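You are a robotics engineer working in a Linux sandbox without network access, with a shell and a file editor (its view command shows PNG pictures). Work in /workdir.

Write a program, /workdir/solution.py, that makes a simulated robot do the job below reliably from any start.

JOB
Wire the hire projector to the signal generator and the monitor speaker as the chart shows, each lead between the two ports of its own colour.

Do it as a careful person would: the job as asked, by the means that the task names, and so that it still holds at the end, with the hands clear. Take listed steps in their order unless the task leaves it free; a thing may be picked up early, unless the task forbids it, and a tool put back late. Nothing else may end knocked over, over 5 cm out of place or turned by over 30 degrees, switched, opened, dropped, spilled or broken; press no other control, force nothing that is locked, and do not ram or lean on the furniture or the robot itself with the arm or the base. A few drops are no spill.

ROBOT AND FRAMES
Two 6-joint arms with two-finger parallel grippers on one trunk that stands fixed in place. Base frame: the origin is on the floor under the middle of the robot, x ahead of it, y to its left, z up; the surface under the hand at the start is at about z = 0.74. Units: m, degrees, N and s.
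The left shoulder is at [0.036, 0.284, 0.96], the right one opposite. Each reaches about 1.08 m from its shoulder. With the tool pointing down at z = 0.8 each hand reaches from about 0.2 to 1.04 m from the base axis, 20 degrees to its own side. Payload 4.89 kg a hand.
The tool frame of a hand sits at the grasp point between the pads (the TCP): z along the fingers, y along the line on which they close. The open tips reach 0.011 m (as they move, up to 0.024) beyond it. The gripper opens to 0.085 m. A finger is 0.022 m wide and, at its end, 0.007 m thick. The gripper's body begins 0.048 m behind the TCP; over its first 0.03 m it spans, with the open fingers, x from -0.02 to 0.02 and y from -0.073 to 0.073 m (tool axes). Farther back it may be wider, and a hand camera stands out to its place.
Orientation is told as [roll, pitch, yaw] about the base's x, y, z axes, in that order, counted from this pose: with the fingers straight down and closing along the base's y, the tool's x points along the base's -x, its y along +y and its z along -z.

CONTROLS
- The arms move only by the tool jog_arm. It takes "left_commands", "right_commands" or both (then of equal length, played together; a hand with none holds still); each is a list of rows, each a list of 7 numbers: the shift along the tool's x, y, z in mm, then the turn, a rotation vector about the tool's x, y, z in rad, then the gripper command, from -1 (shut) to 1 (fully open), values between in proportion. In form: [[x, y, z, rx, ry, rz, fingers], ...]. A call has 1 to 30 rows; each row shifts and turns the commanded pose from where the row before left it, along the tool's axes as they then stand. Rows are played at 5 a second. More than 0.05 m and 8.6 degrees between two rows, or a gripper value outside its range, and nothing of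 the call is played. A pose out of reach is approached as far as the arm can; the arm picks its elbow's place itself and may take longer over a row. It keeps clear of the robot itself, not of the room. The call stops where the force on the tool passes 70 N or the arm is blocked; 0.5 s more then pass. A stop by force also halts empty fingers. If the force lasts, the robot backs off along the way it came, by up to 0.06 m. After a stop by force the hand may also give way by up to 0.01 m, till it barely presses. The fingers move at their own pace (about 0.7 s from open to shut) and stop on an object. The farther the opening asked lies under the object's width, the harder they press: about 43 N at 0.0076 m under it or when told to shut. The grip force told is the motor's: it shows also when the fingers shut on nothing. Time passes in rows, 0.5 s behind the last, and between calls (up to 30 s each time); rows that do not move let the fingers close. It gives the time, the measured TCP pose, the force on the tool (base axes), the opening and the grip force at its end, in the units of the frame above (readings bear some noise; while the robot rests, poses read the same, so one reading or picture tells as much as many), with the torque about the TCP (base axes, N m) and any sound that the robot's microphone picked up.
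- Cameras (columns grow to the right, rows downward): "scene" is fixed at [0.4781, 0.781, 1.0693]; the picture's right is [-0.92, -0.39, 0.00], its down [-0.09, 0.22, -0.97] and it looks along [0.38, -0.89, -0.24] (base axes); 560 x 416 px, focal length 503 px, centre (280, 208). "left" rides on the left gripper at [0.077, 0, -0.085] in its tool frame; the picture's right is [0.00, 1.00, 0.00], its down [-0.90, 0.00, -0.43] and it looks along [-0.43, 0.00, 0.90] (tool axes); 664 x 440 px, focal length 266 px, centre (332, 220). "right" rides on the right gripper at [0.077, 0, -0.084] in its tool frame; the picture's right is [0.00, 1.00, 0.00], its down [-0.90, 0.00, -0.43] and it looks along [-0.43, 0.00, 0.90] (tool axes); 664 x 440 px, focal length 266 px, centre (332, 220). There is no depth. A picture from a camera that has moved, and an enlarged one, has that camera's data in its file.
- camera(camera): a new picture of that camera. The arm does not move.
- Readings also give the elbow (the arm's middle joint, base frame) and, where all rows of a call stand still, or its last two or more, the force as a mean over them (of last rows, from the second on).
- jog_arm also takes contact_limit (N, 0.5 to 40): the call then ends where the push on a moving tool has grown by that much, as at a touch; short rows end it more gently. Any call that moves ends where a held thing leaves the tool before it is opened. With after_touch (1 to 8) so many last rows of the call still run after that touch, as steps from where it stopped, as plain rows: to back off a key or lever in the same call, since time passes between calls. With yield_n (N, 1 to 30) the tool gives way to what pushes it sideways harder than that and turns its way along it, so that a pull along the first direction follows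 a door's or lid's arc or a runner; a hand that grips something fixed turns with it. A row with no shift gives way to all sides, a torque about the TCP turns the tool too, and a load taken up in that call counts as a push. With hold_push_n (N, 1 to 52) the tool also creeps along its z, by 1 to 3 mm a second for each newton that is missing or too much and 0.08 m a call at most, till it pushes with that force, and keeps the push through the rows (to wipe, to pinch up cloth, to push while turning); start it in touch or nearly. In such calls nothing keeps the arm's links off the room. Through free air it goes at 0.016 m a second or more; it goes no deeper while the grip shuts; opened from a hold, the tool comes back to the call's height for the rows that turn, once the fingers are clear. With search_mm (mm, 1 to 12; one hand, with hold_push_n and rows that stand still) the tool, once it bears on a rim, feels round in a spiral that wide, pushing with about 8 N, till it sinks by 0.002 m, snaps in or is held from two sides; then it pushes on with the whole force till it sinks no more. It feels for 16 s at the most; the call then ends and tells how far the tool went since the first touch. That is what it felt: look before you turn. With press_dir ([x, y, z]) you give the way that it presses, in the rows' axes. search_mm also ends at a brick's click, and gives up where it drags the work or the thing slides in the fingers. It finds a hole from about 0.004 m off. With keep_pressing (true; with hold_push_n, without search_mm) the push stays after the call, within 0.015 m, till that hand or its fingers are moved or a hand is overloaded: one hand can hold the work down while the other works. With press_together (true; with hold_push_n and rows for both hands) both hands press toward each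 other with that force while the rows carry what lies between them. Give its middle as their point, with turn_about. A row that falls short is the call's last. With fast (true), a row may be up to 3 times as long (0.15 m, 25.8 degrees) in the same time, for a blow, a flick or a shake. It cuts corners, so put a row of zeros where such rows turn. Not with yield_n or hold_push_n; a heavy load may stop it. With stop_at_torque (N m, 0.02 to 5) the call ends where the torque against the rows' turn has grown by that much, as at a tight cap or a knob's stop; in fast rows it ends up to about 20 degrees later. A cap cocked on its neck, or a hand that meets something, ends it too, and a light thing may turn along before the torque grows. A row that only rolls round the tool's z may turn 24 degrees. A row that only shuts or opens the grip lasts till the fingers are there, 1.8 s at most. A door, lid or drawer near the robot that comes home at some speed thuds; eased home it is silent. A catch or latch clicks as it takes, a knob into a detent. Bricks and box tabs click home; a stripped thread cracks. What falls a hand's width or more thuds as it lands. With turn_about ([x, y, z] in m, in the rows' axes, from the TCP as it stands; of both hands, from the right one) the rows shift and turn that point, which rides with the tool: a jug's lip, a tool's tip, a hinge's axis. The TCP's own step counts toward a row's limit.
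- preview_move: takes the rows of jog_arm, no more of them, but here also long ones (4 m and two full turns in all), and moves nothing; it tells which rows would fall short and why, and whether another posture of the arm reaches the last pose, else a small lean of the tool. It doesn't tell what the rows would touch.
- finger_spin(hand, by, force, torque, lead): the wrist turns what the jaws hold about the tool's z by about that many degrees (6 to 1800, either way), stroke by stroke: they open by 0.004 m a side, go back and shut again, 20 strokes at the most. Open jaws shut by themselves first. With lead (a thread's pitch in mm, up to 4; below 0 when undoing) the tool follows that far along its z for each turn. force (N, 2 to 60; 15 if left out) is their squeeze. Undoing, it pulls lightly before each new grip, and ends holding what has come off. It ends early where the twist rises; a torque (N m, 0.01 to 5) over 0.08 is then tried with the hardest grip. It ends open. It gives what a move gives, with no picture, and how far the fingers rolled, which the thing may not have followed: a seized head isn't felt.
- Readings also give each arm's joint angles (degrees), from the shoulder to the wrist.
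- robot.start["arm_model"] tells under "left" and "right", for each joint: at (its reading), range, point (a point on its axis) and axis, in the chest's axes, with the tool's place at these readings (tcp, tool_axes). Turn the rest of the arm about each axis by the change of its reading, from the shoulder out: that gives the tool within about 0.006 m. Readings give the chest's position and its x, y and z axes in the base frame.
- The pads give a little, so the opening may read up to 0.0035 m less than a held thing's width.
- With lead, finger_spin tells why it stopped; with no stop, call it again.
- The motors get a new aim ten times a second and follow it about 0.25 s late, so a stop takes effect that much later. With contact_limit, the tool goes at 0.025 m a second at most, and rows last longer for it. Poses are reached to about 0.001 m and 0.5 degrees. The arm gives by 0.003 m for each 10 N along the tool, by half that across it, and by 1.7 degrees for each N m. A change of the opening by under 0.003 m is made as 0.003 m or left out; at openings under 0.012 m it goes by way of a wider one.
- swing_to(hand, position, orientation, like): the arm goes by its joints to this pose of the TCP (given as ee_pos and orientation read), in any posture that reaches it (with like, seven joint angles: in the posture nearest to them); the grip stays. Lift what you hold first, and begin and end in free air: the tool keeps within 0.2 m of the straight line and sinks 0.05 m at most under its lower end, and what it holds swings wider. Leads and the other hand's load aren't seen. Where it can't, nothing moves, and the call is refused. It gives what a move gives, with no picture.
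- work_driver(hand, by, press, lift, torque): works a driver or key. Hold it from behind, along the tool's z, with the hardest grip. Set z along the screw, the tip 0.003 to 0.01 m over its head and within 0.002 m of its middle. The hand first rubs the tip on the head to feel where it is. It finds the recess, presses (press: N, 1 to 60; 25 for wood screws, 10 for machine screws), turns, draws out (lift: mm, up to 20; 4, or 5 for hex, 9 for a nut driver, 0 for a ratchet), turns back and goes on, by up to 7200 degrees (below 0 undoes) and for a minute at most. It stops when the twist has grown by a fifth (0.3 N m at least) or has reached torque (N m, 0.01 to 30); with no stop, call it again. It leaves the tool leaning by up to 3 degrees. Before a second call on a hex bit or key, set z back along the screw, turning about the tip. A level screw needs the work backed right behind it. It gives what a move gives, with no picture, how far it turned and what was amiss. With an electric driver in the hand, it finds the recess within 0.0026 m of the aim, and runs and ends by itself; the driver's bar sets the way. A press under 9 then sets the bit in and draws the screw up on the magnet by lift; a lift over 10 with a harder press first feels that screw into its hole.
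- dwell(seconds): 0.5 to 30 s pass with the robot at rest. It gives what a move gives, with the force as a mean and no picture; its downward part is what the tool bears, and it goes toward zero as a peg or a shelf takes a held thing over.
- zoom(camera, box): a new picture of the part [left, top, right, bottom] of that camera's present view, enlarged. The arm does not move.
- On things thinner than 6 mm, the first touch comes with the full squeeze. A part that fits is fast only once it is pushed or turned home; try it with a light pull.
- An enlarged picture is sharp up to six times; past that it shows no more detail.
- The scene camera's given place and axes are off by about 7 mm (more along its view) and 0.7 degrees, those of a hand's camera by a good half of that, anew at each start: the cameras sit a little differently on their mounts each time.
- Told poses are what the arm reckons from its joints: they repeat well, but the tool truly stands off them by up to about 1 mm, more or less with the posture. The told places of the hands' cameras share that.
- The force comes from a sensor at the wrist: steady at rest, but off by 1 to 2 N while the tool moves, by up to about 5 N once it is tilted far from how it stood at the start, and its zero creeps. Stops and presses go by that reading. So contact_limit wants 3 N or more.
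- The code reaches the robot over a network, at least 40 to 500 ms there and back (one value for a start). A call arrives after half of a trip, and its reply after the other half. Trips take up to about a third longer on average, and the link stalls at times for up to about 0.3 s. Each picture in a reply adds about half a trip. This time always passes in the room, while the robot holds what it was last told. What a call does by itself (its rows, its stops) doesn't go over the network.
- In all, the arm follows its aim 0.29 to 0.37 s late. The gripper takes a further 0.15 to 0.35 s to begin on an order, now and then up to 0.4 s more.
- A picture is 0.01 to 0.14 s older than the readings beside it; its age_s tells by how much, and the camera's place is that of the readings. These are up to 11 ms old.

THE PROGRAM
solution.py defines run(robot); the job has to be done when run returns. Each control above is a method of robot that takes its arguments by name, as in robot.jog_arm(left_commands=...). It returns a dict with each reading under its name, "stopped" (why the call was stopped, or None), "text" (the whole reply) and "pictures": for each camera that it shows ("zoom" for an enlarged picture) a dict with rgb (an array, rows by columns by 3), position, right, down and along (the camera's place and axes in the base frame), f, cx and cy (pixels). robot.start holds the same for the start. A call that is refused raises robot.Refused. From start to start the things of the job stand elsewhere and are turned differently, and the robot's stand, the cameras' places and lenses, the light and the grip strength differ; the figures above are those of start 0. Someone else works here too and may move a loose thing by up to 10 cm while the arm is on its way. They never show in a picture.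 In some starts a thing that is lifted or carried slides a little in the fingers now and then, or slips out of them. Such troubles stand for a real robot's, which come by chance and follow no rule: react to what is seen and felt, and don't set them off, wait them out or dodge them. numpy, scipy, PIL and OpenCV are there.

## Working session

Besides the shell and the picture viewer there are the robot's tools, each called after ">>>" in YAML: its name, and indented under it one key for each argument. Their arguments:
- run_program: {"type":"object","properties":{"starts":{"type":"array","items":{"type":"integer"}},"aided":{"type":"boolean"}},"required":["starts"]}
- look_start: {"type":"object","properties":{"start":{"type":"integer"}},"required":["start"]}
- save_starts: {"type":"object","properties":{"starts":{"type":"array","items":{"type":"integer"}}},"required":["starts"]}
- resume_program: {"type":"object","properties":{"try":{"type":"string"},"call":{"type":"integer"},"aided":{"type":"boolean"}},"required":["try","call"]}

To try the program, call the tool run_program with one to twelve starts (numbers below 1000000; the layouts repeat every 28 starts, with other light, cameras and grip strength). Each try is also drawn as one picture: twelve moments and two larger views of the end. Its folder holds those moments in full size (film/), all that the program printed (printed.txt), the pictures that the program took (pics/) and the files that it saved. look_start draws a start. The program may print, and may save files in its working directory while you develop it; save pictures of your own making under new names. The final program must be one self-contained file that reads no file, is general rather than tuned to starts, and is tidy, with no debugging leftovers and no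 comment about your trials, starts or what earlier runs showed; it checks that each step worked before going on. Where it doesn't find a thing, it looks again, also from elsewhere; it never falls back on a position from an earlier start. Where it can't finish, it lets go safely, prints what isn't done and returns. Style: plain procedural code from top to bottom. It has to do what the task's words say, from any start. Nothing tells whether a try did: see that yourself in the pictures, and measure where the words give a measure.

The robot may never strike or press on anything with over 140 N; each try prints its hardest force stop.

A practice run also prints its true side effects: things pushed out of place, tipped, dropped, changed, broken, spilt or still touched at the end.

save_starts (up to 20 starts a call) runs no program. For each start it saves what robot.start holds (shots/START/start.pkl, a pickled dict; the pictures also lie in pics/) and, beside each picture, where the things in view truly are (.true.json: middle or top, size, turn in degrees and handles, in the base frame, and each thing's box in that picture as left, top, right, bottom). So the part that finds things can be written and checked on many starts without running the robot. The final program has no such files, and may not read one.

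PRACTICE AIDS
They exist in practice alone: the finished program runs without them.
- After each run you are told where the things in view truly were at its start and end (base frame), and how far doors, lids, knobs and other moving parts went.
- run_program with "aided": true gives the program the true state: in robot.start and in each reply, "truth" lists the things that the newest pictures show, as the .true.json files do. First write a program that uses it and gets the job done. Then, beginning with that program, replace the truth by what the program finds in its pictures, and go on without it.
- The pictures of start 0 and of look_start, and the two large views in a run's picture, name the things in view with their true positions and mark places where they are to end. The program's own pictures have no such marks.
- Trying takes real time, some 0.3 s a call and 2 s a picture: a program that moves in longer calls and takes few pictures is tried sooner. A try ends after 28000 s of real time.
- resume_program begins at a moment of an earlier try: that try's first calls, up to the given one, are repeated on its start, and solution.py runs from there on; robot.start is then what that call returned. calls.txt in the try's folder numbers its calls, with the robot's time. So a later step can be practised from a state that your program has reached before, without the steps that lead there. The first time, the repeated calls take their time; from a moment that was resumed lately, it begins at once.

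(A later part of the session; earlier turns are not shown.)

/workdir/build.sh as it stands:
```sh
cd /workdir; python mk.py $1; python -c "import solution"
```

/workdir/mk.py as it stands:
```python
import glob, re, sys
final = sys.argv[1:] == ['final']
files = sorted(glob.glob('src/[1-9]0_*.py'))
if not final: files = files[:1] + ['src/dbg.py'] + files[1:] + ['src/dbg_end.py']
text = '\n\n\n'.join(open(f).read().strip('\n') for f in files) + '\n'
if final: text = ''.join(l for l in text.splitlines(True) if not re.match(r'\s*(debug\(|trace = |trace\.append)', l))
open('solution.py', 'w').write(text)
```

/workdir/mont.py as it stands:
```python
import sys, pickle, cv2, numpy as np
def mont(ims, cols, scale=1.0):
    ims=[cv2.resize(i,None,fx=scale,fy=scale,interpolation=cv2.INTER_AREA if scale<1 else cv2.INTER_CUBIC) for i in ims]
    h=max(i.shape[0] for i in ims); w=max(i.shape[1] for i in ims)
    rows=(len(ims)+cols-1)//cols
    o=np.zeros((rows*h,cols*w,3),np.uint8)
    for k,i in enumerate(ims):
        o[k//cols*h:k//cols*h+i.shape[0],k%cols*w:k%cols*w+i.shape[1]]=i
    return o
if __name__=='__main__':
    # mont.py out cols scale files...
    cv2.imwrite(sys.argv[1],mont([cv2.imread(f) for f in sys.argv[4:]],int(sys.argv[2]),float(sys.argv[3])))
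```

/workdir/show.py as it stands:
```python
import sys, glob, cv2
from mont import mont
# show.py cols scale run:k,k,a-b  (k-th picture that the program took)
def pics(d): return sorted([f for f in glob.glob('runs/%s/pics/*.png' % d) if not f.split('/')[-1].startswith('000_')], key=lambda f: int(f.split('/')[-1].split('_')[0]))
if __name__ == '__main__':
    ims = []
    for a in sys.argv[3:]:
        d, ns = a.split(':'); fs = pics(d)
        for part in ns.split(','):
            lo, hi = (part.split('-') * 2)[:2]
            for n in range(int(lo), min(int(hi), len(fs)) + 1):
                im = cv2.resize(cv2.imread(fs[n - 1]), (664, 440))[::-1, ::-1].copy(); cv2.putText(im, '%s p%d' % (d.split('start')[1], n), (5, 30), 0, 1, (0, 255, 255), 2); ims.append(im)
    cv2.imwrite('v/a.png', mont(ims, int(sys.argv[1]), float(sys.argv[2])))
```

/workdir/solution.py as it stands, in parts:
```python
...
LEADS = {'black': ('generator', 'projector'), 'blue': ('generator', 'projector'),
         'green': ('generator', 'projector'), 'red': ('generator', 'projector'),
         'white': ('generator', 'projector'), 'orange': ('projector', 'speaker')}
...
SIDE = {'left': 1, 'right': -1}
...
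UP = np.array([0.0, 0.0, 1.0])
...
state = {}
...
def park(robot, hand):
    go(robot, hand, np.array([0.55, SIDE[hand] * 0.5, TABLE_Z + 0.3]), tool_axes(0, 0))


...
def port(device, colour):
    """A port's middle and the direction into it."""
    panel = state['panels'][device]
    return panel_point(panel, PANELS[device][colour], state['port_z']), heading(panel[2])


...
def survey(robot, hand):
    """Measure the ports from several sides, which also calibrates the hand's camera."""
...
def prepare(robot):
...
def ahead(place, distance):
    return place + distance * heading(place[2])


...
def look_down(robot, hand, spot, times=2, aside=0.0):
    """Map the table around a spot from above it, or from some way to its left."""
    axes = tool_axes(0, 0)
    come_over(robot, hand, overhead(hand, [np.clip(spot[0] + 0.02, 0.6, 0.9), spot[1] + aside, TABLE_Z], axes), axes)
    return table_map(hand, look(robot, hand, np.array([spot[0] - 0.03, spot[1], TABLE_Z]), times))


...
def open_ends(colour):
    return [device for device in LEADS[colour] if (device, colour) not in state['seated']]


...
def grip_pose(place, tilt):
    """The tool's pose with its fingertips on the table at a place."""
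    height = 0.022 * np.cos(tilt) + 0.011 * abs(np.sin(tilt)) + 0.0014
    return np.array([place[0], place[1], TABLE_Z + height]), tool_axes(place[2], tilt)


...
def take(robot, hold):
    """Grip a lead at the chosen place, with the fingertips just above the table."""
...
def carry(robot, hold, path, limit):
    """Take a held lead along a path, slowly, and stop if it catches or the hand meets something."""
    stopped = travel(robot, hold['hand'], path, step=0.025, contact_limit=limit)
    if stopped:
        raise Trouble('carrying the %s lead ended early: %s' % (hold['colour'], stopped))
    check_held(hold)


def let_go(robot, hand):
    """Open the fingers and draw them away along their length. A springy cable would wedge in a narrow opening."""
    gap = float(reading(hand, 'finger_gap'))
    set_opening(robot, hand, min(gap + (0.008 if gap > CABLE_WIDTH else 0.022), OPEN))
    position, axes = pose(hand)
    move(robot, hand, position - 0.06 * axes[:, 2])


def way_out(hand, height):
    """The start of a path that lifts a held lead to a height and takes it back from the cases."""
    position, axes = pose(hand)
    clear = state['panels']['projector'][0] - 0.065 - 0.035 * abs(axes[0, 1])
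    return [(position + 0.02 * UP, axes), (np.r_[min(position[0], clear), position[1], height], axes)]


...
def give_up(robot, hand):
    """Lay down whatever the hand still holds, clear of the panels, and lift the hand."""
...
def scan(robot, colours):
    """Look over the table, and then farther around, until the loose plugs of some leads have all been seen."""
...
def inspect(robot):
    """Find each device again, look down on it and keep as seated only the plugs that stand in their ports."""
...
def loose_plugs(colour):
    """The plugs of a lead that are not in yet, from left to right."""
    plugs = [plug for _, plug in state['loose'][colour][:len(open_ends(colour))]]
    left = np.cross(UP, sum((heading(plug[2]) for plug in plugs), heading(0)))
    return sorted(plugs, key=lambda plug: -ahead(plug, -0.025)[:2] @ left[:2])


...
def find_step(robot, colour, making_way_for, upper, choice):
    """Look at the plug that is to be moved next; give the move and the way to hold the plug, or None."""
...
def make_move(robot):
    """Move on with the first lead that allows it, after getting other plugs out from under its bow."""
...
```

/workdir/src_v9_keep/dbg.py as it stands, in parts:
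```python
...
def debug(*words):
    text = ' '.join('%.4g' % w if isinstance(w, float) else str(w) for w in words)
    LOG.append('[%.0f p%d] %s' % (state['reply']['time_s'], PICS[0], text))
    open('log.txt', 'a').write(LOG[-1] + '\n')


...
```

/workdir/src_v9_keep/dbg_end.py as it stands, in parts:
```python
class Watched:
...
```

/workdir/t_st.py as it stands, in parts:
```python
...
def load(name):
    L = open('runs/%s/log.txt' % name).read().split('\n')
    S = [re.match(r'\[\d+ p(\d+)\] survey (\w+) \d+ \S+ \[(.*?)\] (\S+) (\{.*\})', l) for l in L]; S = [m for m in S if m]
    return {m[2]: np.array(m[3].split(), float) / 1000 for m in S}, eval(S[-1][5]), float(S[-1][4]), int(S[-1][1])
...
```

```bash
cd /workdir && cat > stage.py <<'EOF'
"""A practice-only solution.py: hang one plug over the table's edge, then let the program's own logic go on."""
import pickle, subprocess
subprocess.run('sh build.sh', shell=True, check=True)
cases = [('green', 0.54, 0.10, None), ('black', 0.54, 0.12, None), ('red', 0.50, 0.03, None), ('white', 0.53, -0.10, None),
         ('blue', 0.575, 0.15, None), ('orange', 0.53, -0.08, None), ('green', 0.52, 0.06, 'black'), ('black', 0.52, -0.05, 'blue'),
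         ('red', 0.55, 0.16, 'black'), ('green', 0.56, 0.07, 'loose'), ('black', 0.57, -0.16, None), ('white', 0.51, 0.05, None)]
keys = [pickle.load(open('shots/%d/start.pkl' % s, 'rb'))['left_ee_pos'] for s in range(12)]
open('solution.py', 'a').write('''
CASES_T, KEYS = %r, %r
ACTIVE = []
def waiting():
    return [c for c in ACTIVE if open_ends(c) and state['moves'][c] < 8]

def drive(robot, until, seconds):
    began = state['reply']['time_s']
    for _ in range(3):
        try:
            state['loose'] = {c: [] for c in LEADS}
            scan(robot, waiting())
            while not until() and state['reply']['time_s'] < began + seconds and make_move(robot):
                pass
            return
        except Trouble as trouble:
            debug('TROUBLE', trouble)
            for hand in SIDE:
                give_up(robot, hand)
            if state['reply']['time_s'] > began + seconds:
                return
            inspect(robot)

def run(robot):
    robot = Watched(robot)
    colour, x, dy, extra = CASES_T[int(np.argmin(np.linalg.norm(np.array(KEYS) - robot.start['left_ee_pos'], axis=1)))]
    prepare(robot)
    for hand, other in (('left', 'right'), ('right', 'left')):
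        park(robot, other)
        survey(robot, hand)
    ACTIVE[:] = [colour]
    drive(robot, lambda: len(open_ends(colour)) < 2 or extra == 'loose', 200)
    try:
        step, hold = find_step(robot, colour, None, None, 0)
        yaw = np.sign(dy) * np.radians(130)
        place = ahead(np.array([x, (step['plug'] if extra == 'loose' else step['partner'])[1] + dy, yaw]), -hold['behind'])
        take(robot, hold)
        goal, axes = grip_pose(place, hold['tilt'])
        carry(robot, hold, way_out(hold['hand'], goal[2] + 0.03) + [(goal + 0.03 * UP, axes), (goal + 0.002 * UP, axes)], 8)
        let_go(robot, hold['hand'])
    except Trouble as trouble:
        debug('STAGING', trouble)
        for hand in SIDE:
            give_up(robot, hand)
    if extra in LEADS:
        ACTIVE[:] = [extra]
        drive(robot, lambda: False, 200)
    del LOG[:]
    debug('STAGED', colour, x, dy, extra, state['seated'])
    ACTIVE[:] = [colour]
    drive(robot, lambda: extra == 'loose' and len(loose_plugs(colour)) == 2, 230)
    look_down(robot, 'left', port('projector', 'green')[0][:2] + [-0.2, 0], 1)
    debug('END', colour, open_ends(colour))
    print('\\n'.join(l[:230] for l in LOG if any(w in l for w in ('STAGED', 'HANGING', 'TROUBLE', 'END', 'HEARD', 'STOP', ' step '))))
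''' % (cases, keys))
EOF
python stage.py && python -c "import solution"
```

```text
(no output)
```

>>> run_program:
  starts: [0,1,2,3,4,5,6,7,8,9,10,11]
  aided: false

```text
start 0: the program ran to its end; ended at 267 s after 138 calls; force stops 0; side effects: none; picture: runs/043_start0/film.png
truly, at the start (base frame, m): green lead middle [0.698, 0.072, 0.743]; green plug middle [0.817, 0.091, 0.746], turned -96.0 degrees; green plug middle [0.811, 0.031, 0.746], turned -96.0 degrees; blue lead middle [0.624, 0.27, 0.743]; blue plug middle [0.742, 0.289, 0.746], turned -95.0 degrees; blue plug middle [0.737, 0.23, 0.746], turned -95.0 degrees; red lead middle [0.694, -0.135, 0.743]; red plug middle [0.814, -0.113, 0.746], turned -93.0 degrees; red plug middle [0.807, -0.171, 0.746], turned -92.0 degrees; black lead middle [0.688, 0.201, 0.743]; black plug middle [0.81, 0.2, 0.746], turned -117.0 degrees; black plug middle [0.783, 0.146, 0.746], turned -117.0 degrees; white lead middle [0.702, -0.226, 0.743]; white plug middle [0.819, -0.223, 0.746], turned -101.0 degrees; white plug middle [0.813, -0.272, 0.746], turned -105.0 degrees; orange lead middle [0.697, -0.451, 0.743]
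truly, at the end (base frame, m): green lead middle [0.72, 0.286, 0.759]; green plug middle [0.868, 0.295, 0.782], turned -90.0 degrees; green plug middle [0.657, 0.225, 0.751], turned 89.0 degrees; blue lead middle [0.624, 0.27, 0.742]; blue plug middle [0.742, 0.289, 0.746], turned -95.0 degrees; blue plug middle [0.737, 0.23, 0.746], turned -96.0 degrees; red lead middle [0.694, -0.135, 0.743]; red plug middle [0.814, -0.113, 0.746], turned -93.0 degrees; red plug middle [0.807, -0.171, 0.746], turned -92.0 degrees; black lead middle [0.688, 0.201, 0.743]; black plug middle [0.81, 0.2, 0.746], turned -117.0 degrees; black plug middle [0.783, 0.146, 0.746], turned -117.0 degrees; white lead middle [0.702, -0.226, 0.743]; white plug middle [0.819, -0.223, 0.746], turned -101.0 degrees; white plug middle [0.813, -0.272, 0.746], turned -105.0 degrees; orange lead middle [0.697, -0.451, 0.743]
[142 p24] STAGED green 0.54 0.1 None {('generator', 'green')}
[217 p41] HANGING green {'hand': 'left', 'colour': 'green', 'plug': array([ 0.5461,  0.3952, -0.6102]), 'place': array([0.6087, 0.3706, 0.0023]), 'tilt': 0, 'width': 0.004, 'behind': 0.135, 'backward': True, 'raised': 0, 'hangs': 
[264 p46] step green None 0 (array([0.6595, 0.2256, 2.9237]), 'projector', True) None
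[266 p47] END green ['projector']

start 1: the program ran to its end; ended at 201 s after 120 calls; force stops 0; side effects: none; picture: runs/043_start1/film.png
truly, at the start (base frame, m): green lead middle [0.714, 0.051, 0.743]; green plug middle [0.833, 0.037, 0.746], turned -111.0 degrees; green plug middle [0.812, -0.019, 0.746], turned -111.0 degrees; blue lead middle [0.649, 0.305, 0.743]; blue plug middle [0.768, 0.291, 0.746], turned -111.0 degrees; blue plug middle [0.747, 0.235, 0.746], turned -111.0 degrees; red lead middle [0.684, -0.092, 0.743]; red plug middle [0.803, -0.107, 0.746], turned -112.0 degrees; red plug middle [0.781, -0.163, 0.746], turned -112.0 degrees; black lead middle [0.696, 0.19, 0.743]; black plug middle [0.814, 0.197, 0.746], turned -101.0 degrees; black plug middle [0.802, 0.138, 0.746], turned -101.0 degrees; white lead middle [0.705, -0.281, 0.744]; white plug middle [0.819, -0.249, 0.746], turned -92.0 degrees; white plug middle [0.817, -0.309, 0.746], turned -92.0 degrees; orange lead middle [0.631, -0.282, 0.743]
truly, at the end (base frame, m): green lead middle [0.714, 0.051, 0.743]; green plug middle [0.833, 0.037, 0.746], turned -111.0 degrees; green plug middle [0.812, -0.019, 0.746], turned -111.0 degrees; blue lead middle [0.649, 0.305, 0.743]; blue plug middle [0.768, 0.291, 0.746], turned -111.0 degrees; blue plug middle [0.747, 0.235, 0.746], turned -111.0 degrees; red lead middle [0.679, -0.113, 0.743]; red plug middle [0.805, -0.109, 0.746], turned -94.0 degrees; red plug middle [0.782, -0.163, 0.746], turned -105.0 degrees; black lead middle [0.673, -0.029, 0.752]; black plug middle [0.567, 0.01, 0.625], turned 18.0 degrees; black plug middle [0.865, -0.05, 0.782], turned -90.0 degrees; white lead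 middle [0.705, -0.281, 0.744]; white plug middle [0.819, -0.249, 0.746], turned -92.0 degrees; white plug middle [0.817, -0.309, 0.746], turned -92.0 degrees; orange lead middle [0.631, -0.282, 0.743]
[121 p24] STAGED black 0.54 0.12 None {('projector', 'black')}
[186 p41] HANGING black None
[193 p42] HANGING black None
[200 p43] END black ['generator']

start 2: the program ran to its end; ended at 450 s after 227 calls; force stops 0; side effects: none; picture: runs/043_start2/film.png
truly, at the start (base frame, m): green lead middle [0.699, 0.063, 0.743]; green plug middle [0.816, 0.041, 0.746], turned -112.0 degrees; green plug middle [0.792, -0.015, 0.746], turned -117.0 degrees; blue lead middle [0.667, 0.33, 0.743]; blue plug middle [0.787, 0.323, 0.746], turned -108.0 degrees; blue plug middle [0.768, 0.266, 0.746], turned -108.0 degrees; red lead middle [0.695, -0.135, 0.744]; red plug middle [0.798, -0.072, 0.746], turned -70.0 degrees; red plug middle [0.813, -0.129, 0.746], turned -77.0 degrees; black lead middle [0.671, 0.157, 0.743]; black plug middle [0.785, 0.187, 0.746], turned -80.0 degrees; black plug middle [0.783, 0.135, 0.746], turned -88.0 degrees; white lead middle [0.705, -0.201, 0.743]; white plug middle [0.817, -0.248, 0.746], turned -125.0 degrees; white plug middle [0.779, -0.294, 0.746], turned -124.0 degrees; orange lead middle [0.693, -0.457, 0.743]
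truly, at the end (base frame, m): green lead middle [0.696, 0.054, 0.743]; green plug middle [0.816, 0.041, 0.746], turned -112.0 degrees; green plug middle [0.792, -0.015, 0.746], turned -117.0 degrees; blue lead middle [0.667, 0.33, 0.743]; blue plug middle [0.787, 0.323, 0.746], turned -108.0 degrees; blue plug middle [0.768, 0.266, 0.746], turned -108.0 degrees; red lead middle [0.702, 0.034, 0.761]; red plug middle [0.678, 0.179, 0.75], turned -26.0 degrees; red plug middle [0.868, -0.01, 0.782], turned -90.0 degrees; black lead middle [0.662, 0.141, 0.743]; black plug middle [0.785, 0.188, 0.746], turned -81.0 degrees; black plug middle [0.763, 0.125, 0.746], turned -72.0 degrees; white lead middle [0.705, -0.201, 0.743]; white plug middle [0.817, -0.248, 0.746], turned -125.0 degrees; white plug middle [0.779, -0.294, 0.746], turned -124.0 degrees; orange lead middle [0.693, -0.457, 0.743]
[204 p28] STAGED red 0.5 0.03 None {('projector', 'red')}
[282 p45] HANGING red None
[289 p46] HANGING red {'hand': 'right', 'colour': 'red', 'plug': array([ 0.5567, -0.046 , -0.0491]), 'place': array([ 0.6066, -0.049 , -0.1866]), 'tilt': 0, 'width': 0.004, 'behind': 0.135, 'backward': True, 'raised': 0, 'hangs': 
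[340 p50] step red None 0 (array([ 0.6316,  0.0613, -3.0138]), 'generator', True) ('left', 0.004, 0.04, True, 0)
[375 p54] step red None 0 (array([0.6661, 0.0697, 1.3899]), 'generator', True) ('left', 0.004, 0.045, False, 0)
[414 p58] step red None 0 (array([0.6784, 0.1795, 0.8062]), 'generator', True) ('left', 0.004, 0.04, False, 0)
[449 p62] END red ['generator']

start 3: the program ran to its end; ended at 262 s after 138 calls; force stops 0; side effects: none; picture: runs/043_start3/film.png
truly, at the start (base frame, m): green lead middle [0.69, -0.004, 0.744]; green plug middle [0.809, 0.009, 0.746], turned -94.0 degrees; green plug middle [0.8, -0.049, 0.746], turned -99.0 degrees; blue lead middle [0.659, 0.179, 0.743]; blue plug middle [0.76, 0.245, 0.746], turned -72.0 degrees; blue plug middle [0.779, 0.188, 0.746], turned -72.0 degrees; red lead middle [0.704, -0.184, 0.743]; red plug middle [0.815, -0.138, 0.746], turned -82.0 degrees; red plug middle [0.824, -0.197, 0.746], turned -82.0 degrees; black lead middle [0.672, 0.05, 0.744]; black plug middle [0.756, 0.134, 0.746], turned -62.0 degrees; black plug middle [0.785, 0.079, 0.746], turned -59.0 degrees; white lead middle [0.635, -0.28, 0.743]; white plug middle [0.742, -0.225, 0.746], turned -77.0 degrees; white plug middle [0.755, -0.283, 0.746], turned -77.0 degrees; orange lead middle [0.686, -0.36, 0.743]
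truly, at the end (base frame, m): green lead middle [0.69, -0.004, 0.744]; green plug middle [0.809, 0.009, 0.746], turned -94.0 degrees; green plug middle [0.8, -0.049, 0.746], turned -99.0 degrees; blue lead middle [0.659, 0.179, 0.743]; blue plug middle [0.76, 0.245, 0.746], turned -72.0 degrees; blue plug middle [0.779, 0.188, 0.746], turned -72.0 degrees; red lead middle [0.705, -0.183, 0.743]; red plug middle [0.817, -0.137, 0.746], turned -83.0 degrees; red plug middle [0.824, -0.197, 0.746], turned -82.0 degrees; black lead middle [0.672, 0.05, 0.744]; black plug middle [0.756, 0.134, 0.746], turned -62.0 degrees; black plug middle [0.785, 0.079, 0.746], turned -59.0 degrees; white lead middle [0.677, -0.232, 0.756]; white plug middle [0.572, -0.247, 0.67], turned -177.0 degrees; white plug middle [0.868, -0.176, 0.782], turned -90.0 degrees; orange lead middle [0.686, -0.36, 0.743]
[169 p27] STAGED white 0.53 -0.1 None {('projector', 'white')}
[252 p44] HANGING white None
[255 p45] HANGING white None
[261 p46] END white ['generator']

start 4: the program ran to its end; ended at 503 s after 220 calls; force stops 0; side effects: none; picture: runs/043_start4/film.png
truly, at the start (base frame, m): green lead middle [0.716, 0.019, 0.743]; green plug middle [0.822, 0.075, 0.746], turned -77.0 degrees; green plug middle [0.836, 0.017, 0.746], turned -77.0 degrees; blue lead middle [0.69, 0.249, 0.743]; blue plug middle [0.781, 0.327, 0.746], turned -64.0 degrees; blue plug middle [0.808, 0.273, 0.746], turned -64.0 degrees; red lead middle [0.67, -0.073, 0.743]; red plug middle [0.79, -0.07, 0.746], turned -103.0 degrees; red plug middle [0.777, -0.129, 0.746], turned -103.0 degrees; black lead middle [0.642, 0.038, 0.744]; black plug middle [0.719, 0.128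, 0.746], turned -56.0 degrees; black plug middle [0.753, 0.078, 0.746], turned -54.0 degrees; white lead middle [0.697, -0.204, 0.743]; white plug middle [0.815, -0.225, 0.746], turned -115.0 degrees; white plug middle [0.789, -0.28, 0.746], turned -115.0 degrees; orange lead middle [0.849, -0.372, 0.743]
truly, at the end (base frame, m): green lead middle [0.716, 0.019, 0.743]; green plug middle [0.822, 0.075, 0.746], turned -77.0 degrees; green plug middle [0.836, 0.017, 0.746], turned -77.0 degrees; blue lead middle [0.784, 0.134, 0.759]; blue plug middle [0.862, 0.263, 0.782], turned -89.0 degrees; blue plug middle [0.805, -0.006, 0.75], turned 179.0 degrees; red lead middle [0.67, -0.073, 0.743]; red plug middle [0.79, -0.07, 0.746], turned -103.0 degrees; red plug middle [0.777, -0.129, 0.746], turned -103.0 degrees; black lead middle [0.642, 0.038, 0.744]; black plug middle [0.719, 0.127, 0.746], turned -57.0 degrees; black plug middle [0.753, 0.078, 0.746], turned -54.0 degrees; white lead middle [0.697, -0.204, 0.743]; white plug middle [0.815, -0.225, 0.746], turned -115.0 degrees; white plug middle [0.789, -0.28, 0.746], turned -115.0 degrees; orange lead middle [0.849, -0.372, 0.743]
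[206 p29] STAGED blue 0.575 0.15 None {('generator', 'blue')}
[291 p46] HANGING blue {'hand': 'left', 'colour': 'blue', 'plug': array([0.5493, 0.3725, 0.153 ]), 'place': array([0.6086, 0.3819, 0.128 ]), 'tilt': 0, 'width': 0.004, 'behind': 0.12, 'backward': True, 'raised': 0, 'hangs': True}
[343 p50] step blue None 0 (array([0.6174, 0.2002, 2.9323]), 'projector', True) ('left', 0.012, 0.007997038133351213, True, 0)
[378 p54] step blue None 0 (array([ 0.6442,  0.1605, -3.1417]), 'projector', True) ('left', 0.012, 0.007997038133351213, True, 0)
[413 p58] step blue None 0 (array([ 0.7106,  0.1956, -2.1843]), 'projector', True) ('left', 0.012, 0.007997038133351213, False, 0)
[496 p60] TROUBLE the blue plug was not felt in its port
[502 p61] END blue ['projector']

start 5: the program ran to its end; ended at 234 s after 135 calls; force stops 0; side effects: none; picture: runs/043_start5/film.png
truly, at the start (base frame, m): green lead middle [0.715, 0.01, 0.743]; green plug middle [0.835, 0.011, 0.746], turned -104.0 degrees; green plug middle [0.821, -0.047, 0.746], turned -104.0 degrees; blue lead middle [0.684, 0.279, 0.743]; blue plug middle [0.805, 0.28, 0.746], turned -104.0 degrees; blue plug middle [0.79, 0.222, 0.746], turned -104.0 degrees; red lead middle [0.697, -0.13, 0.743]; red plug middle [0.815, -0.111, 0.746], turned -95.0 degrees; red plug middle [0.81, -0.171, 0.746], turned -95.0 degrees; black lead middle [0.712, 0.117, 0.743]; black plug middle [0.828, 0.141, 0.746], turned -93.0 degrees; black plug middle [0.824, 0.081, 0.746], turned -93.0 degrees; white lead middle [0.663, -0.207, 0.743]; white plug middle [0.781, -0.228, 0.746], turned -114.0 degrees; white plug middle [0.756, -0.283, 0.746], turned -114.0 degrees; orange lead middle [0.687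, -0.409, 0.743]
truly, at the end (base frame, m): green lead middle [0.715, 0.01, 0.743]; green plug middle [0.835, 0.011, 0.746], turned -104.0 degrees; green plug middle [0.821, -0.047, 0.746], turned -104.0 degrees; blue lead middle [0.684, 0.279, 0.743]; blue plug middle [0.805, 0.28, 0.746], turned -104.0 degrees; blue plug middle [0.79, 0.222, 0.746], turned -104.0 degrees; red lead middle [0.697, -0.13, 0.743]; red plug middle [0.815, -0.111, 0.746], turned -95.0 degrees; red plug middle [0.81, -0.171, 0.746], turned -95.0 degrees; black lead middle [0.712, 0.117, 0.743]; black plug middle [0.828, 0.141, 0.746], turned -93.0 degrees; black plug middle [0.824, 0.081, 0.746], turned -93.0 degrees; white lead middle [0.663, -0.207, 0.743]; white plug middle [0.781, -0.228, 0.746], turned -114.0 degrees; white plug middle [0.756, -0.283, 0.746], turned -114.0 degrees; orange lead middle [0.673, -0.364, 0.753]
[151 p26] STAGED orange 0.53 -0.08 None {('speaker', 'orange')}
[225 p43] HANGING orange None
[228 p44] HANGING orange None
[234 p45] END orange ['projector']

start 6: the program ran to its end; ended at 660 s after 341 calls; force stops 0; side effects: none; picture: runs/043_start6/film.png
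truly, at the start (base frame, m): green lead middle [0.663, -0.102, 0.744]; green plug middle [0.754, -0.026, 0.746], turned -67.0 degrees; green plug middle [0.781, -0.076, 0.746], turned -69.0 degrees; blue lead middle [0.711, 0.264, 0.743]; blue plug middle [0.831, 0.25, 0.746], turned -111.0 degrees; blue plug middle [0.809, 0.194, 0.746], turned -111.0 degrees; red lead middle [0.696, -0.123, 0.744]; red plug middle [0.814, -0.146, 0.746], turned -116.0 degrees; red plug middle [0.789, -0.2, 0.746], turned -117.0 degrees; black lead middle [0.689, 0.061, 0.743]; black plug middle [0.801, 0.098, 0.746], turned -87.0 degrees; black plug middle [0.804, 0.038, 0.746], turned -87.0 degrees; white lead middle [0.685, -0.289, 0.743]; white plug middle [0.798, -0.25, 0.746], turned -86.0 degrees; white plug middle [0.803, -0.31, 0.746], turned -86.0 degrees; orange lead middle [0.707, -0.388, 0.743]
truly, at the end (base frame, m): green lead middle [0.675, -0.007, 0.75]; green plug middle [0.564, 0.008, 0.623], turned 27.0 degrees; green plug middle [0.869, 0.004, 0.782], turned -90.0 degrees; blue lead middle [0.711, 0.264, 0.743]; blue plug middle [0.831, 0.25, 0.746], turned -111.0 degrees; blue plug middle [0.809, 0.194, 0.746], turned -111.0 degrees; red lead middle [0.696, -0.124, 0.743]; red plug middle [0.815, -0.145, 0.746], turned -116.0 degrees; red plug middle [0.789, -0.199, 0.746], turned -117.0 degrees; black lead middle [0.769, 0.021, 0.773]; black plug middle [0.866, 0.14, 0.782], turned -90.0 degrees; black plug middle [0.866, -0.1, 0.782], turned -91.0 degrees; white lead middle [0.685, -0.289, 0.743]; white plug middle [0.798, -0.25, 0.746], turned -86.0 degrees; white plug middle [0.803, -0.31, 0.746], turned -86.0 degrees; orange lead middle [0.707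, -0.388, 0.743]
[353 p38] STAGED green 0.52 0.06 black {('generator', 'black'), ('projector', 'black'), ('projector', 'green')}
[436 p55] HANGING green {'hand': 'left', 'colour': 'green', 'plug': array([ 0.5834,  0.1132, -1.6506]), 'place': array([ 0.5803,  0.0141, -1.1753]), 'tilt': 0, 'width': 0.004, 'behind': 0.09500000000000003, 'backward': True, 'rais
[451 p57] TROUBLE the fingers stand 0.0 mm apart on the green lead
[548 p79] HANGING green {'hand': 'left', 'colour': 'green', 'plug': array([ 0.5902,  0.1108, -1.6256]), 'place': array([ 0.5812,  0.0127, -1.138 ]), 'tilt': 0, 'width': 0.004, 'behind': 0.09500000000000003, 'backward': True, 'rais
[564 p81] TROUBLE the fingers stand 0.0 mm apart on the green lead
[660 p103] END green ['generator']

start 7: the program ran to its end; ended at 347 s after 203 calls; force stops 0; side effects: none; picture: runs/043_start7/film.png
truly, at the start (base frame, m): green lead middle [0.714, 0.025, 0.743]; green plug middle [0.829, 0.06, 0.746], turned -88.0 degrees; green plug middle [0.831, 0.0, 0.746], turned -88.0 degrees; blue lead middle [0.614, 0.253, 0.743]; blue plug middle [0.724, 0.303, 0.746], turned -80.0 degrees; blue plug middle [0.734, 0.245, 0.746], turned -81.0 degrees; red lead middle [0.693, -0.117, 0.743]; red plug middle [0.807, -0.084, 0.746], turned -93.0 degrees; red plug middle [0.812, -0.144, 0.746], turned -88.0 degrees; black lead middle [0.693, 0.203, 0.743]; black plug middle [0.8, 0.155, 0.746], turned -129.0 degrees; black plug middle [0.762, 0.108, 0.746], turned -129.0 degrees; white lead middle [0.621, -0.125, 0.744]; white plug middle [0.739, -0.114, 0.746], turned -96.0 degrees; white plug middle [0.733, -0.169, 0.746], turned -95.0 degrees; orange lead middle [0.66, -0.44, 0.743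]
truly, at the end (base frame, m): green lead middle [0.714, 0.025, 0.743]; green plug middle [0.829, 0.06, 0.746], turned -88.0 degrees; green plug middle [0.831, 0.0, 0.746], turned -88.0 degrees; blue lead middle [0.771, 0.143, 0.763]; blue plug middle [0.868, 0.263, 0.782], turned -90.0 degrees; blue plug middle [0.868, 0.022, 0.782], turned -91.0 degrees; red lead middle [0.693, -0.117, 0.743]; red plug middle [0.807, -0.084, 0.746], turned -93.0 degrees; red plug middle [0.812, -0.144, 0.746], turned -88.0 degrees; black lead middle [0.671, -0.071, 0.75]; black plug middle [0.57, -0.061, 0.647], turned 156.0 degrees; black plug middle [0.865, -0.051, 0.782], turned -90.0 degrees; white lead middle [0.621, -0.125, 0.744]; white plug middle [0.739, -0.114, 0.746], turned -96.0 degrees; white plug middle [0.733, -0.169, 0.746], turned -95.0 degrees; orange lead middle [0.66, -0.44, 0.743]
[264 p38] STAGED black 0.52 -0.05 blue {('generator', 'blue'), ('projector', 'blue'), ('projector', 'black')}
[334 p55] HANGING black None
[340 p56] HANGING black None
[347 p57] END black ['generator']

start 8: the program ran to its end; ended at 430 s after 245 calls; force stops 0; side effects: none; picture: runs/043_start8/film.png
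truly, at the start (base frame, m): green lead middle [0.695, -0.091, 0.743]; green plug middle [0.797, -0.027, 0.746], turned -73.0 degrees; green plug middle [0.815, -0.085, 0.746], turned -73.0 degrees; blue lead middle [0.645, 0.149, 0.743]; blue plug middle [0.752, 0.205, 0.746], turned -76.0 degrees; blue plug middle [0.766, 0.147, 0.746], turned -76.0 degrees; red lead middle [0.711, -0.177, 0.743]; red plug middle [0.829, -0.157, 0.746], turned -95.0 degrees; red plug middle [0.824, -0.217, 0.746], turned -95.0 degrees; black lead middle [0.698, 0.053, 0.743]; black plug middle [0.809, 0.092, 0.746], turned -85.0 degrees; black plug middle [0.814, 0.032, 0.746], turned -85.0 degrees; white lead middle [0.637, -0.281, 0.744]; white plug middle [0.752, -0.237, 0.746], turned -81.0 degrees; white plug middle [0.754, -0.299, 0.746], turned -87.0 degrees; orange lead middle [0.677, -0.363, 0.743]
truly, at the end (base frame, m): green lead middle [0.695, -0.091, 0.743]; green plug middle [0.797, -0.027, 0.746], turned -73.0 degrees; green plug middle [0.815, -0.085, 0.746], turned -73.0 degrees; blue lead middle [0.645, 0.149, 0.743]; blue plug middle [0.752, 0.205, 0.746], turned -76.0 degrees; blue plug middle [0.766, 0.147, 0.746], turned -76.0 degrees; red lead middle [0.767, 0.063, 0.761]; red plug middle [0.86, 0.183, 0.782], turned -88.0 degrees; red plug middle [0.868, -0.06, 0.782], turned -91.0 degrees; black lead middle [0.767, 0.019, 0.769]; black plug middle [0.859, 0.143, 0.782], turned -88.0 degrees; black plug middle [0.866, -0.1, 0.782], turned -90.0 degrees; white lead middle [0.637, -0.281, 0.744]; white plug middle [0.752, -0.237, 0.746], turned -81.0 degrees; white plug middle [0.754, -0.299, 0.746], turned -87.0 degrees; orange lead middle [0.677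, -0.363, 0.743]
[271 p36] STAGED red 0.55 0.16 black {('projector', 'red'), ('generator', 'black'), ('projector', 'black')}
[336 p53] HANGING red {'hand': 'right', 'colour': 'red', 'plug': array([ 0.5545,  0.1118, -1.2502]), 'place': array([ 0.6107, -0.0023, -0.9252]), 'tilt': 0, 'width': 0.004, 'behind': 0.125, 'backward': True, 'raised': 0, 'hangs': 
[384 p57] step red None 0 (array([0.609 , 0.0675, 2.0007]), 'generator', True) ('left', 0.012, 0.007997038133351213, False, 0)
[430 p60] END red []

start 9: the program ran to its end; ended at 168 s after 97 calls; force stops 0; side effects: none; picture: runs/043_start9/film.png
truly, at the start (base frame, m): green lead middle [0.712, -0.024, 0.743]; green plug middle [0.825, -0.042, 0.746], turned -113.0 degrees; green plug middle [0.812, -0.099, 0.746], turned -115.0 degrees; blue lead middle [0.635, 0.147, 0.743]; blue plug middle [0.742, 0.202, 0.746], turned -77.0 degrees; blue plug middle [0.755, 0.143, 0.746], turned -77.0 degrees; red lead middle [0.669, -0.151, 0.743]; red plug middle [0.789, -0.143, 0.746], turned -101.0 degrees; red plug middle [0.777, -0.202, 0.746], turned -101.0 degrees; black lead middle [0.698, 0.09, 0.745]; black plug middle [0.821, 0.066, 0.746], turned -104.0 degrees; black plug middle [0.775, 0.012, 0.746], turned -115.0 degrees; white lead middle [0.675, -0.4, 0.743]; white plug middle [0.759, -0.314, 0.746], turned -59.0 degrees; white plug middle [0.79, -0.365, 0.746], turned -59.0 degrees; orange lead middle [0.644, -0.493, 0.743]
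truly, at the end (base frame, m): green lead middle [0.607, -0.094, 0.677]; green plug middle [0.584, -0.096, 0.497], turned 2.0 degrees; green plug middle [0.754, -0.083, 0.746], turned 93.0 degrees; blue lead middle [0.635, 0.147, 0.743]; blue plug middle [0.742, 0.202, 0.746], turned -77.0 degrees; blue plug middle [0.755, 0.143, 0.746], turned -77.0 degrees; red lead middle [0.668, -0.152, 0.743]; red plug middle [0.789, -0.143, 0.746], turned -101.0 degrees; red plug middle [0.777, -0.202, 0.746], turned -101.0 degrees; black lead middle [0.698, 0.09, 0.745]; black plug middle [0.821, 0.066, 0.746], turned -104.0 degrees; black plug middle [0.775, 0.012, 0.746], turned -115.0 degrees; white lead middle [0.675, -0.4, 0.743]; white plug middle [0.759, -0.314, 0.746], turned -59.0 degrees; white plug middle [0.79, -0.365, 0.746], turned -59.0 degrees; orange lead middle [0.644, -0.493, 0.743]
[84 p21] STAGED green 0.56 0.07 loose set()
[154 p38] HANGING green None
[161 p39] HANGING green None
[168 p40] END green ['generator', 'projector']

start 10: the program ran to its end; ended at 242 s after 121 calls; force stops 0; side effects: none; picture: runs/043_start10/film.png
truly, at the start (base frame, m): green lead middle [0.72, 0.021, 0.743]; green plug middle [0.807, 0.103, 0.746], turned -61.0 degrees; green plug middle [0.836, 0.051, 0.746], turned -61.0 degrees; blue lead middle [0.707, 0.358, 0.743]; blue plug middle [0.818, 0.403, 0.746], turned -83.0 degrees; blue plug middle [0.826, 0.343, 0.746], turned -83.0 degrees; red lead middle [0.68, -0.13, 0.744]; red plug middle [0.784, -0.062, 0.746], turned -72.0 degrees; red plug middle [0.797, -0.122, 0.746], turned -69.0 degrees; black lead middle [0.703, 0.134, 0.743]; black plug middle [0.787, 0.216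, 0.746], turned -61.0 degrees; black plug middle [0.816, 0.164, 0.746], turned -61.0 degrees; white lead middle [0.675, -0.19, 0.744]; white plug middle [0.788, -0.164, 0.746], turned -91.0 degrees; white plug middle [0.793, -0.222, 0.746], turned -92.0 degrees; orange lead middle [0.769, -0.442, 0.743]
truly, at the end (base frame, m): green lead middle [0.72, 0.021, 0.743]; green plug middle [0.807, 0.103, 0.746], turned -61.0 degrees; green plug middle [0.836, 0.051, 0.746], turned -61.0 degrees; blue lead middle [0.707, 0.358, 0.743]; blue plug middle [0.818, 0.403, 0.746], turned -83.0 degrees; blue plug middle [0.826, 0.343, 0.746], turned -83.0 degrees; red lead middle [0.68, -0.13, 0.744]; red plug middle [0.784, -0.062, 0.746], turned -72.0 degrees; red plug middle [0.797, -0.122, 0.746], turned -69.0 degrees; black lead middle [0.686, -0.064, 0.752]; black plug middle [0.594, -0.108, 0.668], turned 108.0 degrees; black plug middle [0.865, -0.001, 0.782], turned -90.0 degrees; white lead middle [0.675, -0.19, 0.744]; white plug middle [0.788, -0.164, 0.746], turned -91.0 degrees; white plug middle [0.793, -0.222, 0.746], turned -92.0 degrees; orange lead middle [0.769, -0.442, 0.743]
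[147 p24] STAGED black 0.57 -0.16 None {('projector', 'black')}
[226 p41] HANGING black None
[234 p42] HANGING black None
[241 p43] END black ['generator']

start 11: the program ran to its end; ended at 447 s after 211 calls; force stops 0; side effects: none; picture: runs/043_start11/film.png
truly, at the start (base frame, m): green lead middle [0.722, -0.021, 0.743]; green plug middle [0.838, 0.009, 0.746], turned -90.0 degrees; green plug middle [0.837, -0.051, 0.746], turned -90.0 degrees; blue lead middle [0.673, 0.271, 0.743]; blue plug middle [0.776, 0.333, 0.746], turned -71.0 degrees; blue plug middle [0.793, 0.276, 0.746], turned -75.0 degrees; red lead middle [0.696, -0.16, 0.743]; red plug middle [0.795, -0.093, 0.746], turned -70.0 degrees; red plug middle [0.816, -0.149, 0.746], turned -70.0 degrees; black lead middle [0.694, 0.177, 0.743]; black plug middle [0.807, 0.15, 0.746], turned -118.0 degrees; black plug middle [0.781, 0.096, 0.746], turned -119.0 degrees; white lead middle [0.676, -0.26, 0.743]; white plug middle [0.777, -0.195, 0.746], turned -72.0 degrees; white plug middle [0.796, -0.252, 0.746], turned -72.0 degrees; orange lead middle [0.66, -0.4, 0.743]
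truly, at the end (base frame, m): green lead middle [0.722, -0.021, 0.743]; green plug middle [0.838, 0.009, 0.746], turned -90.0 degrees; green plug middle [0.837, -0.051, 0.746], turned -90.0 degrees; blue lead middle [0.673, 0.271, 0.743]; blue plug middle [0.776, 0.333, 0.746], turned -71.0 degrees; blue plug middle [0.793, 0.276, 0.746], turned -75.0 degrees; red lead middle [0.696, -0.16, 0.743]; red plug middle [0.796, -0.093, 0.746], turned -70.0 degrees; red plug middle [0.816, -0.149, 0.746], turned -70.0 degrees; black lead middle [0.694, 0.177, 0.743]; black plug middle [0.807, 0.15, 0.746], turned -118.0 degrees; black plug middle [0.781, 0.096, 0.746], turned -119.0 degrees; white lead middle [0.708, -0.08, 0.755]; white plug middle [0.675, 0.082, 0.748], turned -10.0 degrees; white plug middle [0.868, -0.126, 0.782], turned -90.0 degrees; orange lead middle [0.66, -0.4, 0.743]
[167 p27] STAGED white 0.51 0.05 None {('projector', 'white')}
[244 p44] HANGING white None
[247 p45] HANGING white {'hand': 'right', 'colour': 'white', 'plug': array([ 0.5518, -0.1312, -0.2003]), 'place': array([ 0.6106, -0.1432, -0.2128]), 'tilt': 0, 'width': 0.004, 'behind': 0.15000000000000002, 'backward': True, 'rai
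[322 p54] HANGING white {'hand': 'right', 'colour': 'white', 'plug': array([ 0.552 , -0.0574, -0.2628]), 'place': array([ 0.6034, -0.0902, -1.0378]), 'tilt': 0, 'width': 0.004, 'behind': 0.11000000000000004, 'backward': True, 'rai
[397 p63] HANGING white {'hand': 'right', 'colour': 'white', 'plug': array([ 0.5497,  0.0346, -0.9503]), 'place': array([ 0.6101, -0.0513, -1.0753]), 'tilt': 0, 'width': 0.004, 'behind': 0.10000000000000003, 'backward': True, 'rai
[447 p67] END white ['generator']
```

```bash
cd /workdir && cp final_041.py solution.py && for s in 1 2 3 5 6 7 9 10 11; do grep -h "hanging?" runs/043_start$s/log.txt | cut -c1-260; done; python show.py 4 0.6 043_start1:41-42 043_start3:44-45 043_start5:43-44 043_start7:55-56 043_start10:41-42 043_start9:38-39 043_start6:55-57 043_start2:45
```

```text
[186 p41]    hanging? black 82 [[0.86, -0.06, 0.0], [0.82, -0.03, -1.0], [0.77, -0.0, -0.35], [0.71, 0.02, -0.31], [0.66, 0.04, -0.47], [0.65, 0.09, -2.4], [0.7, 0.09, 2.71], [0.74, 0.07, 2.78]]
[193 p42]    hanging? black 0 []
[282 p45]    hanging? red 69 [[0.86, -0.02, 0.06], [0.8, -0.03, 0.16], [0.75, -0.05, 0.54], [0.7, -0.09, 0.31], [0.64, -0.09, -0.41], [0.59, -0.05, -0.62], [0.58, -0.01, -1.62]]
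[289 p46]    hanging? red 65 [[0.86, 0.0, 0.0], [0.8, -0.01, 0.21], [0.75, -0.03, 0.48], [0.69, -0.06, 0.2], [0.64, -0.06, -0.24], [0.58, -0.05, -0.05], [0.56, -0.05, -0.05]]
[252 p44]    hanging? white 62 [[0.86, -0.19, -0.0], [0.8, -0.2, 0.16], [0.75, -0.22, 0.55], [0.7, -0.25, 0.42], [0.64, -0.26, -0.08], [0.58, -0.25, 0.12], [0.57, -0.25, 0.32]]
[255 p45]    hanging? white 4 [[0.86, -0.16, -0.0], [0.84, -0.16, -0.0]]
[225 p43]    hanging? orange 62 [[0.86, -0.32, 0.0], [0.8, -0.33, 0.24], [0.74, -0.35, 0.5], [0.69, -0.39, 0.39], [0.64, -0.4, -0.32], [0.58, -0.38, -0.19], [0.57, -0.38, -0.08]]
[228 p44]    hanging? orange 2 [[0.86, -0.3, 0.0], [0.85, -0.3, 0.0]]
[436 p55]    hanging? green 83 [[0.86, -0.01, -0.0], [0.8, -0.01, -0.05], [0.74, -0.02, 0.32], [0.69, -0.04, 0.25], [0.63, -0.03, -0.45], [0.59, 0.01, -1.01], [0.58, 0.06, -1.65], [0.58, 0.11, -1.65]]
[548 p79]    hanging? green 83 [[0.86, -0.01, -0.0], [0.8, -0.01, -0.05], [0.74, -0.01, 0.32], [0.69, -0.04, 0.27], [0.63, -0.03, -0.43], [0.59, 0.0, -1.0], [0.58, 0.06, -1.75], [0.59, 0.11, -1.63]]
[334 p55]    hanging? black 1 [[0.86, -0.06, 0.0], [0.86, -0.06, 0.0]]
[340 p56]    hanging? black 60 [[0.86, -0.04, -0.35], [0.83, 0.01, -1.95], [0.87, 0.06, -2.2], [0.9, 0.11, -2.2], [0.93, 0.16, -1.61], [0.93, 0.21, -1.55]]
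[154 p38]    hanging? green 30 [[0.72, -0.09, 0.07], [0.66, -0.09, 0.05], [0.6, -0.09, -0.01], [0.58, -0.09, -0.31]]
[161 p39]    hanging? green 34 [[0.72, -0.08, -0.02], [0.66, -0.09, 0.07], [0.6, -0.09, 0.09], [0.56, -0.1, 0.09]]
[226 p41]    hanging? black 4 [[0.86, -0.01, 0.0], [0.84, -0.01, -0.05]]
[234 p42]    hanging? black 0 []
[244 p44]    hanging? white 66 [[0.86, -0.14, -0.0], [0.8, -0.14, 0.05], [0.74, -0.15, 0.39], [0.69, -0.18, 0.17], [0.63, -0.17, -0.45], [0.58, -0.13, -1.06], [0.58, -0.11, -1.59]]
[247 p45]    hanging? white 64 [[0.86, -0.11, -0.0], [0.8, -0.12, 0.07], [0.74, -0.13, 0.35], [0.68, -0.15, 0.06], [0.63, -0.15, -0.23], [0.57, -0.13, -0.2], [0.55, -0.13, -0.2]]
[322 p54]    hanging? white 73 [[0.86, -0.14, -0.0], [0.8, -0.14, -0.08], [0.74, -0.14, 0.29], [0.68, -0.16, 0.01], [0.63, -0.14, -0.86], [0.6, -0.09, -1.0], [0.55, -0.06, -0.26], [0.55, -0.06, -0.26]]
[397 p63]    hanging? white 83 [[0.86, -0.14, -0.0], [0.8, -0.13, -0.15], [0.74, -0.14, 0.15], [0.68, -0.15, -0.15], [0.63, -0.11, -1.08], [0.61, -0.06, -1.11], [0.58, -0.01, -0.95], [0.55, 0.03, -0.95]]
```

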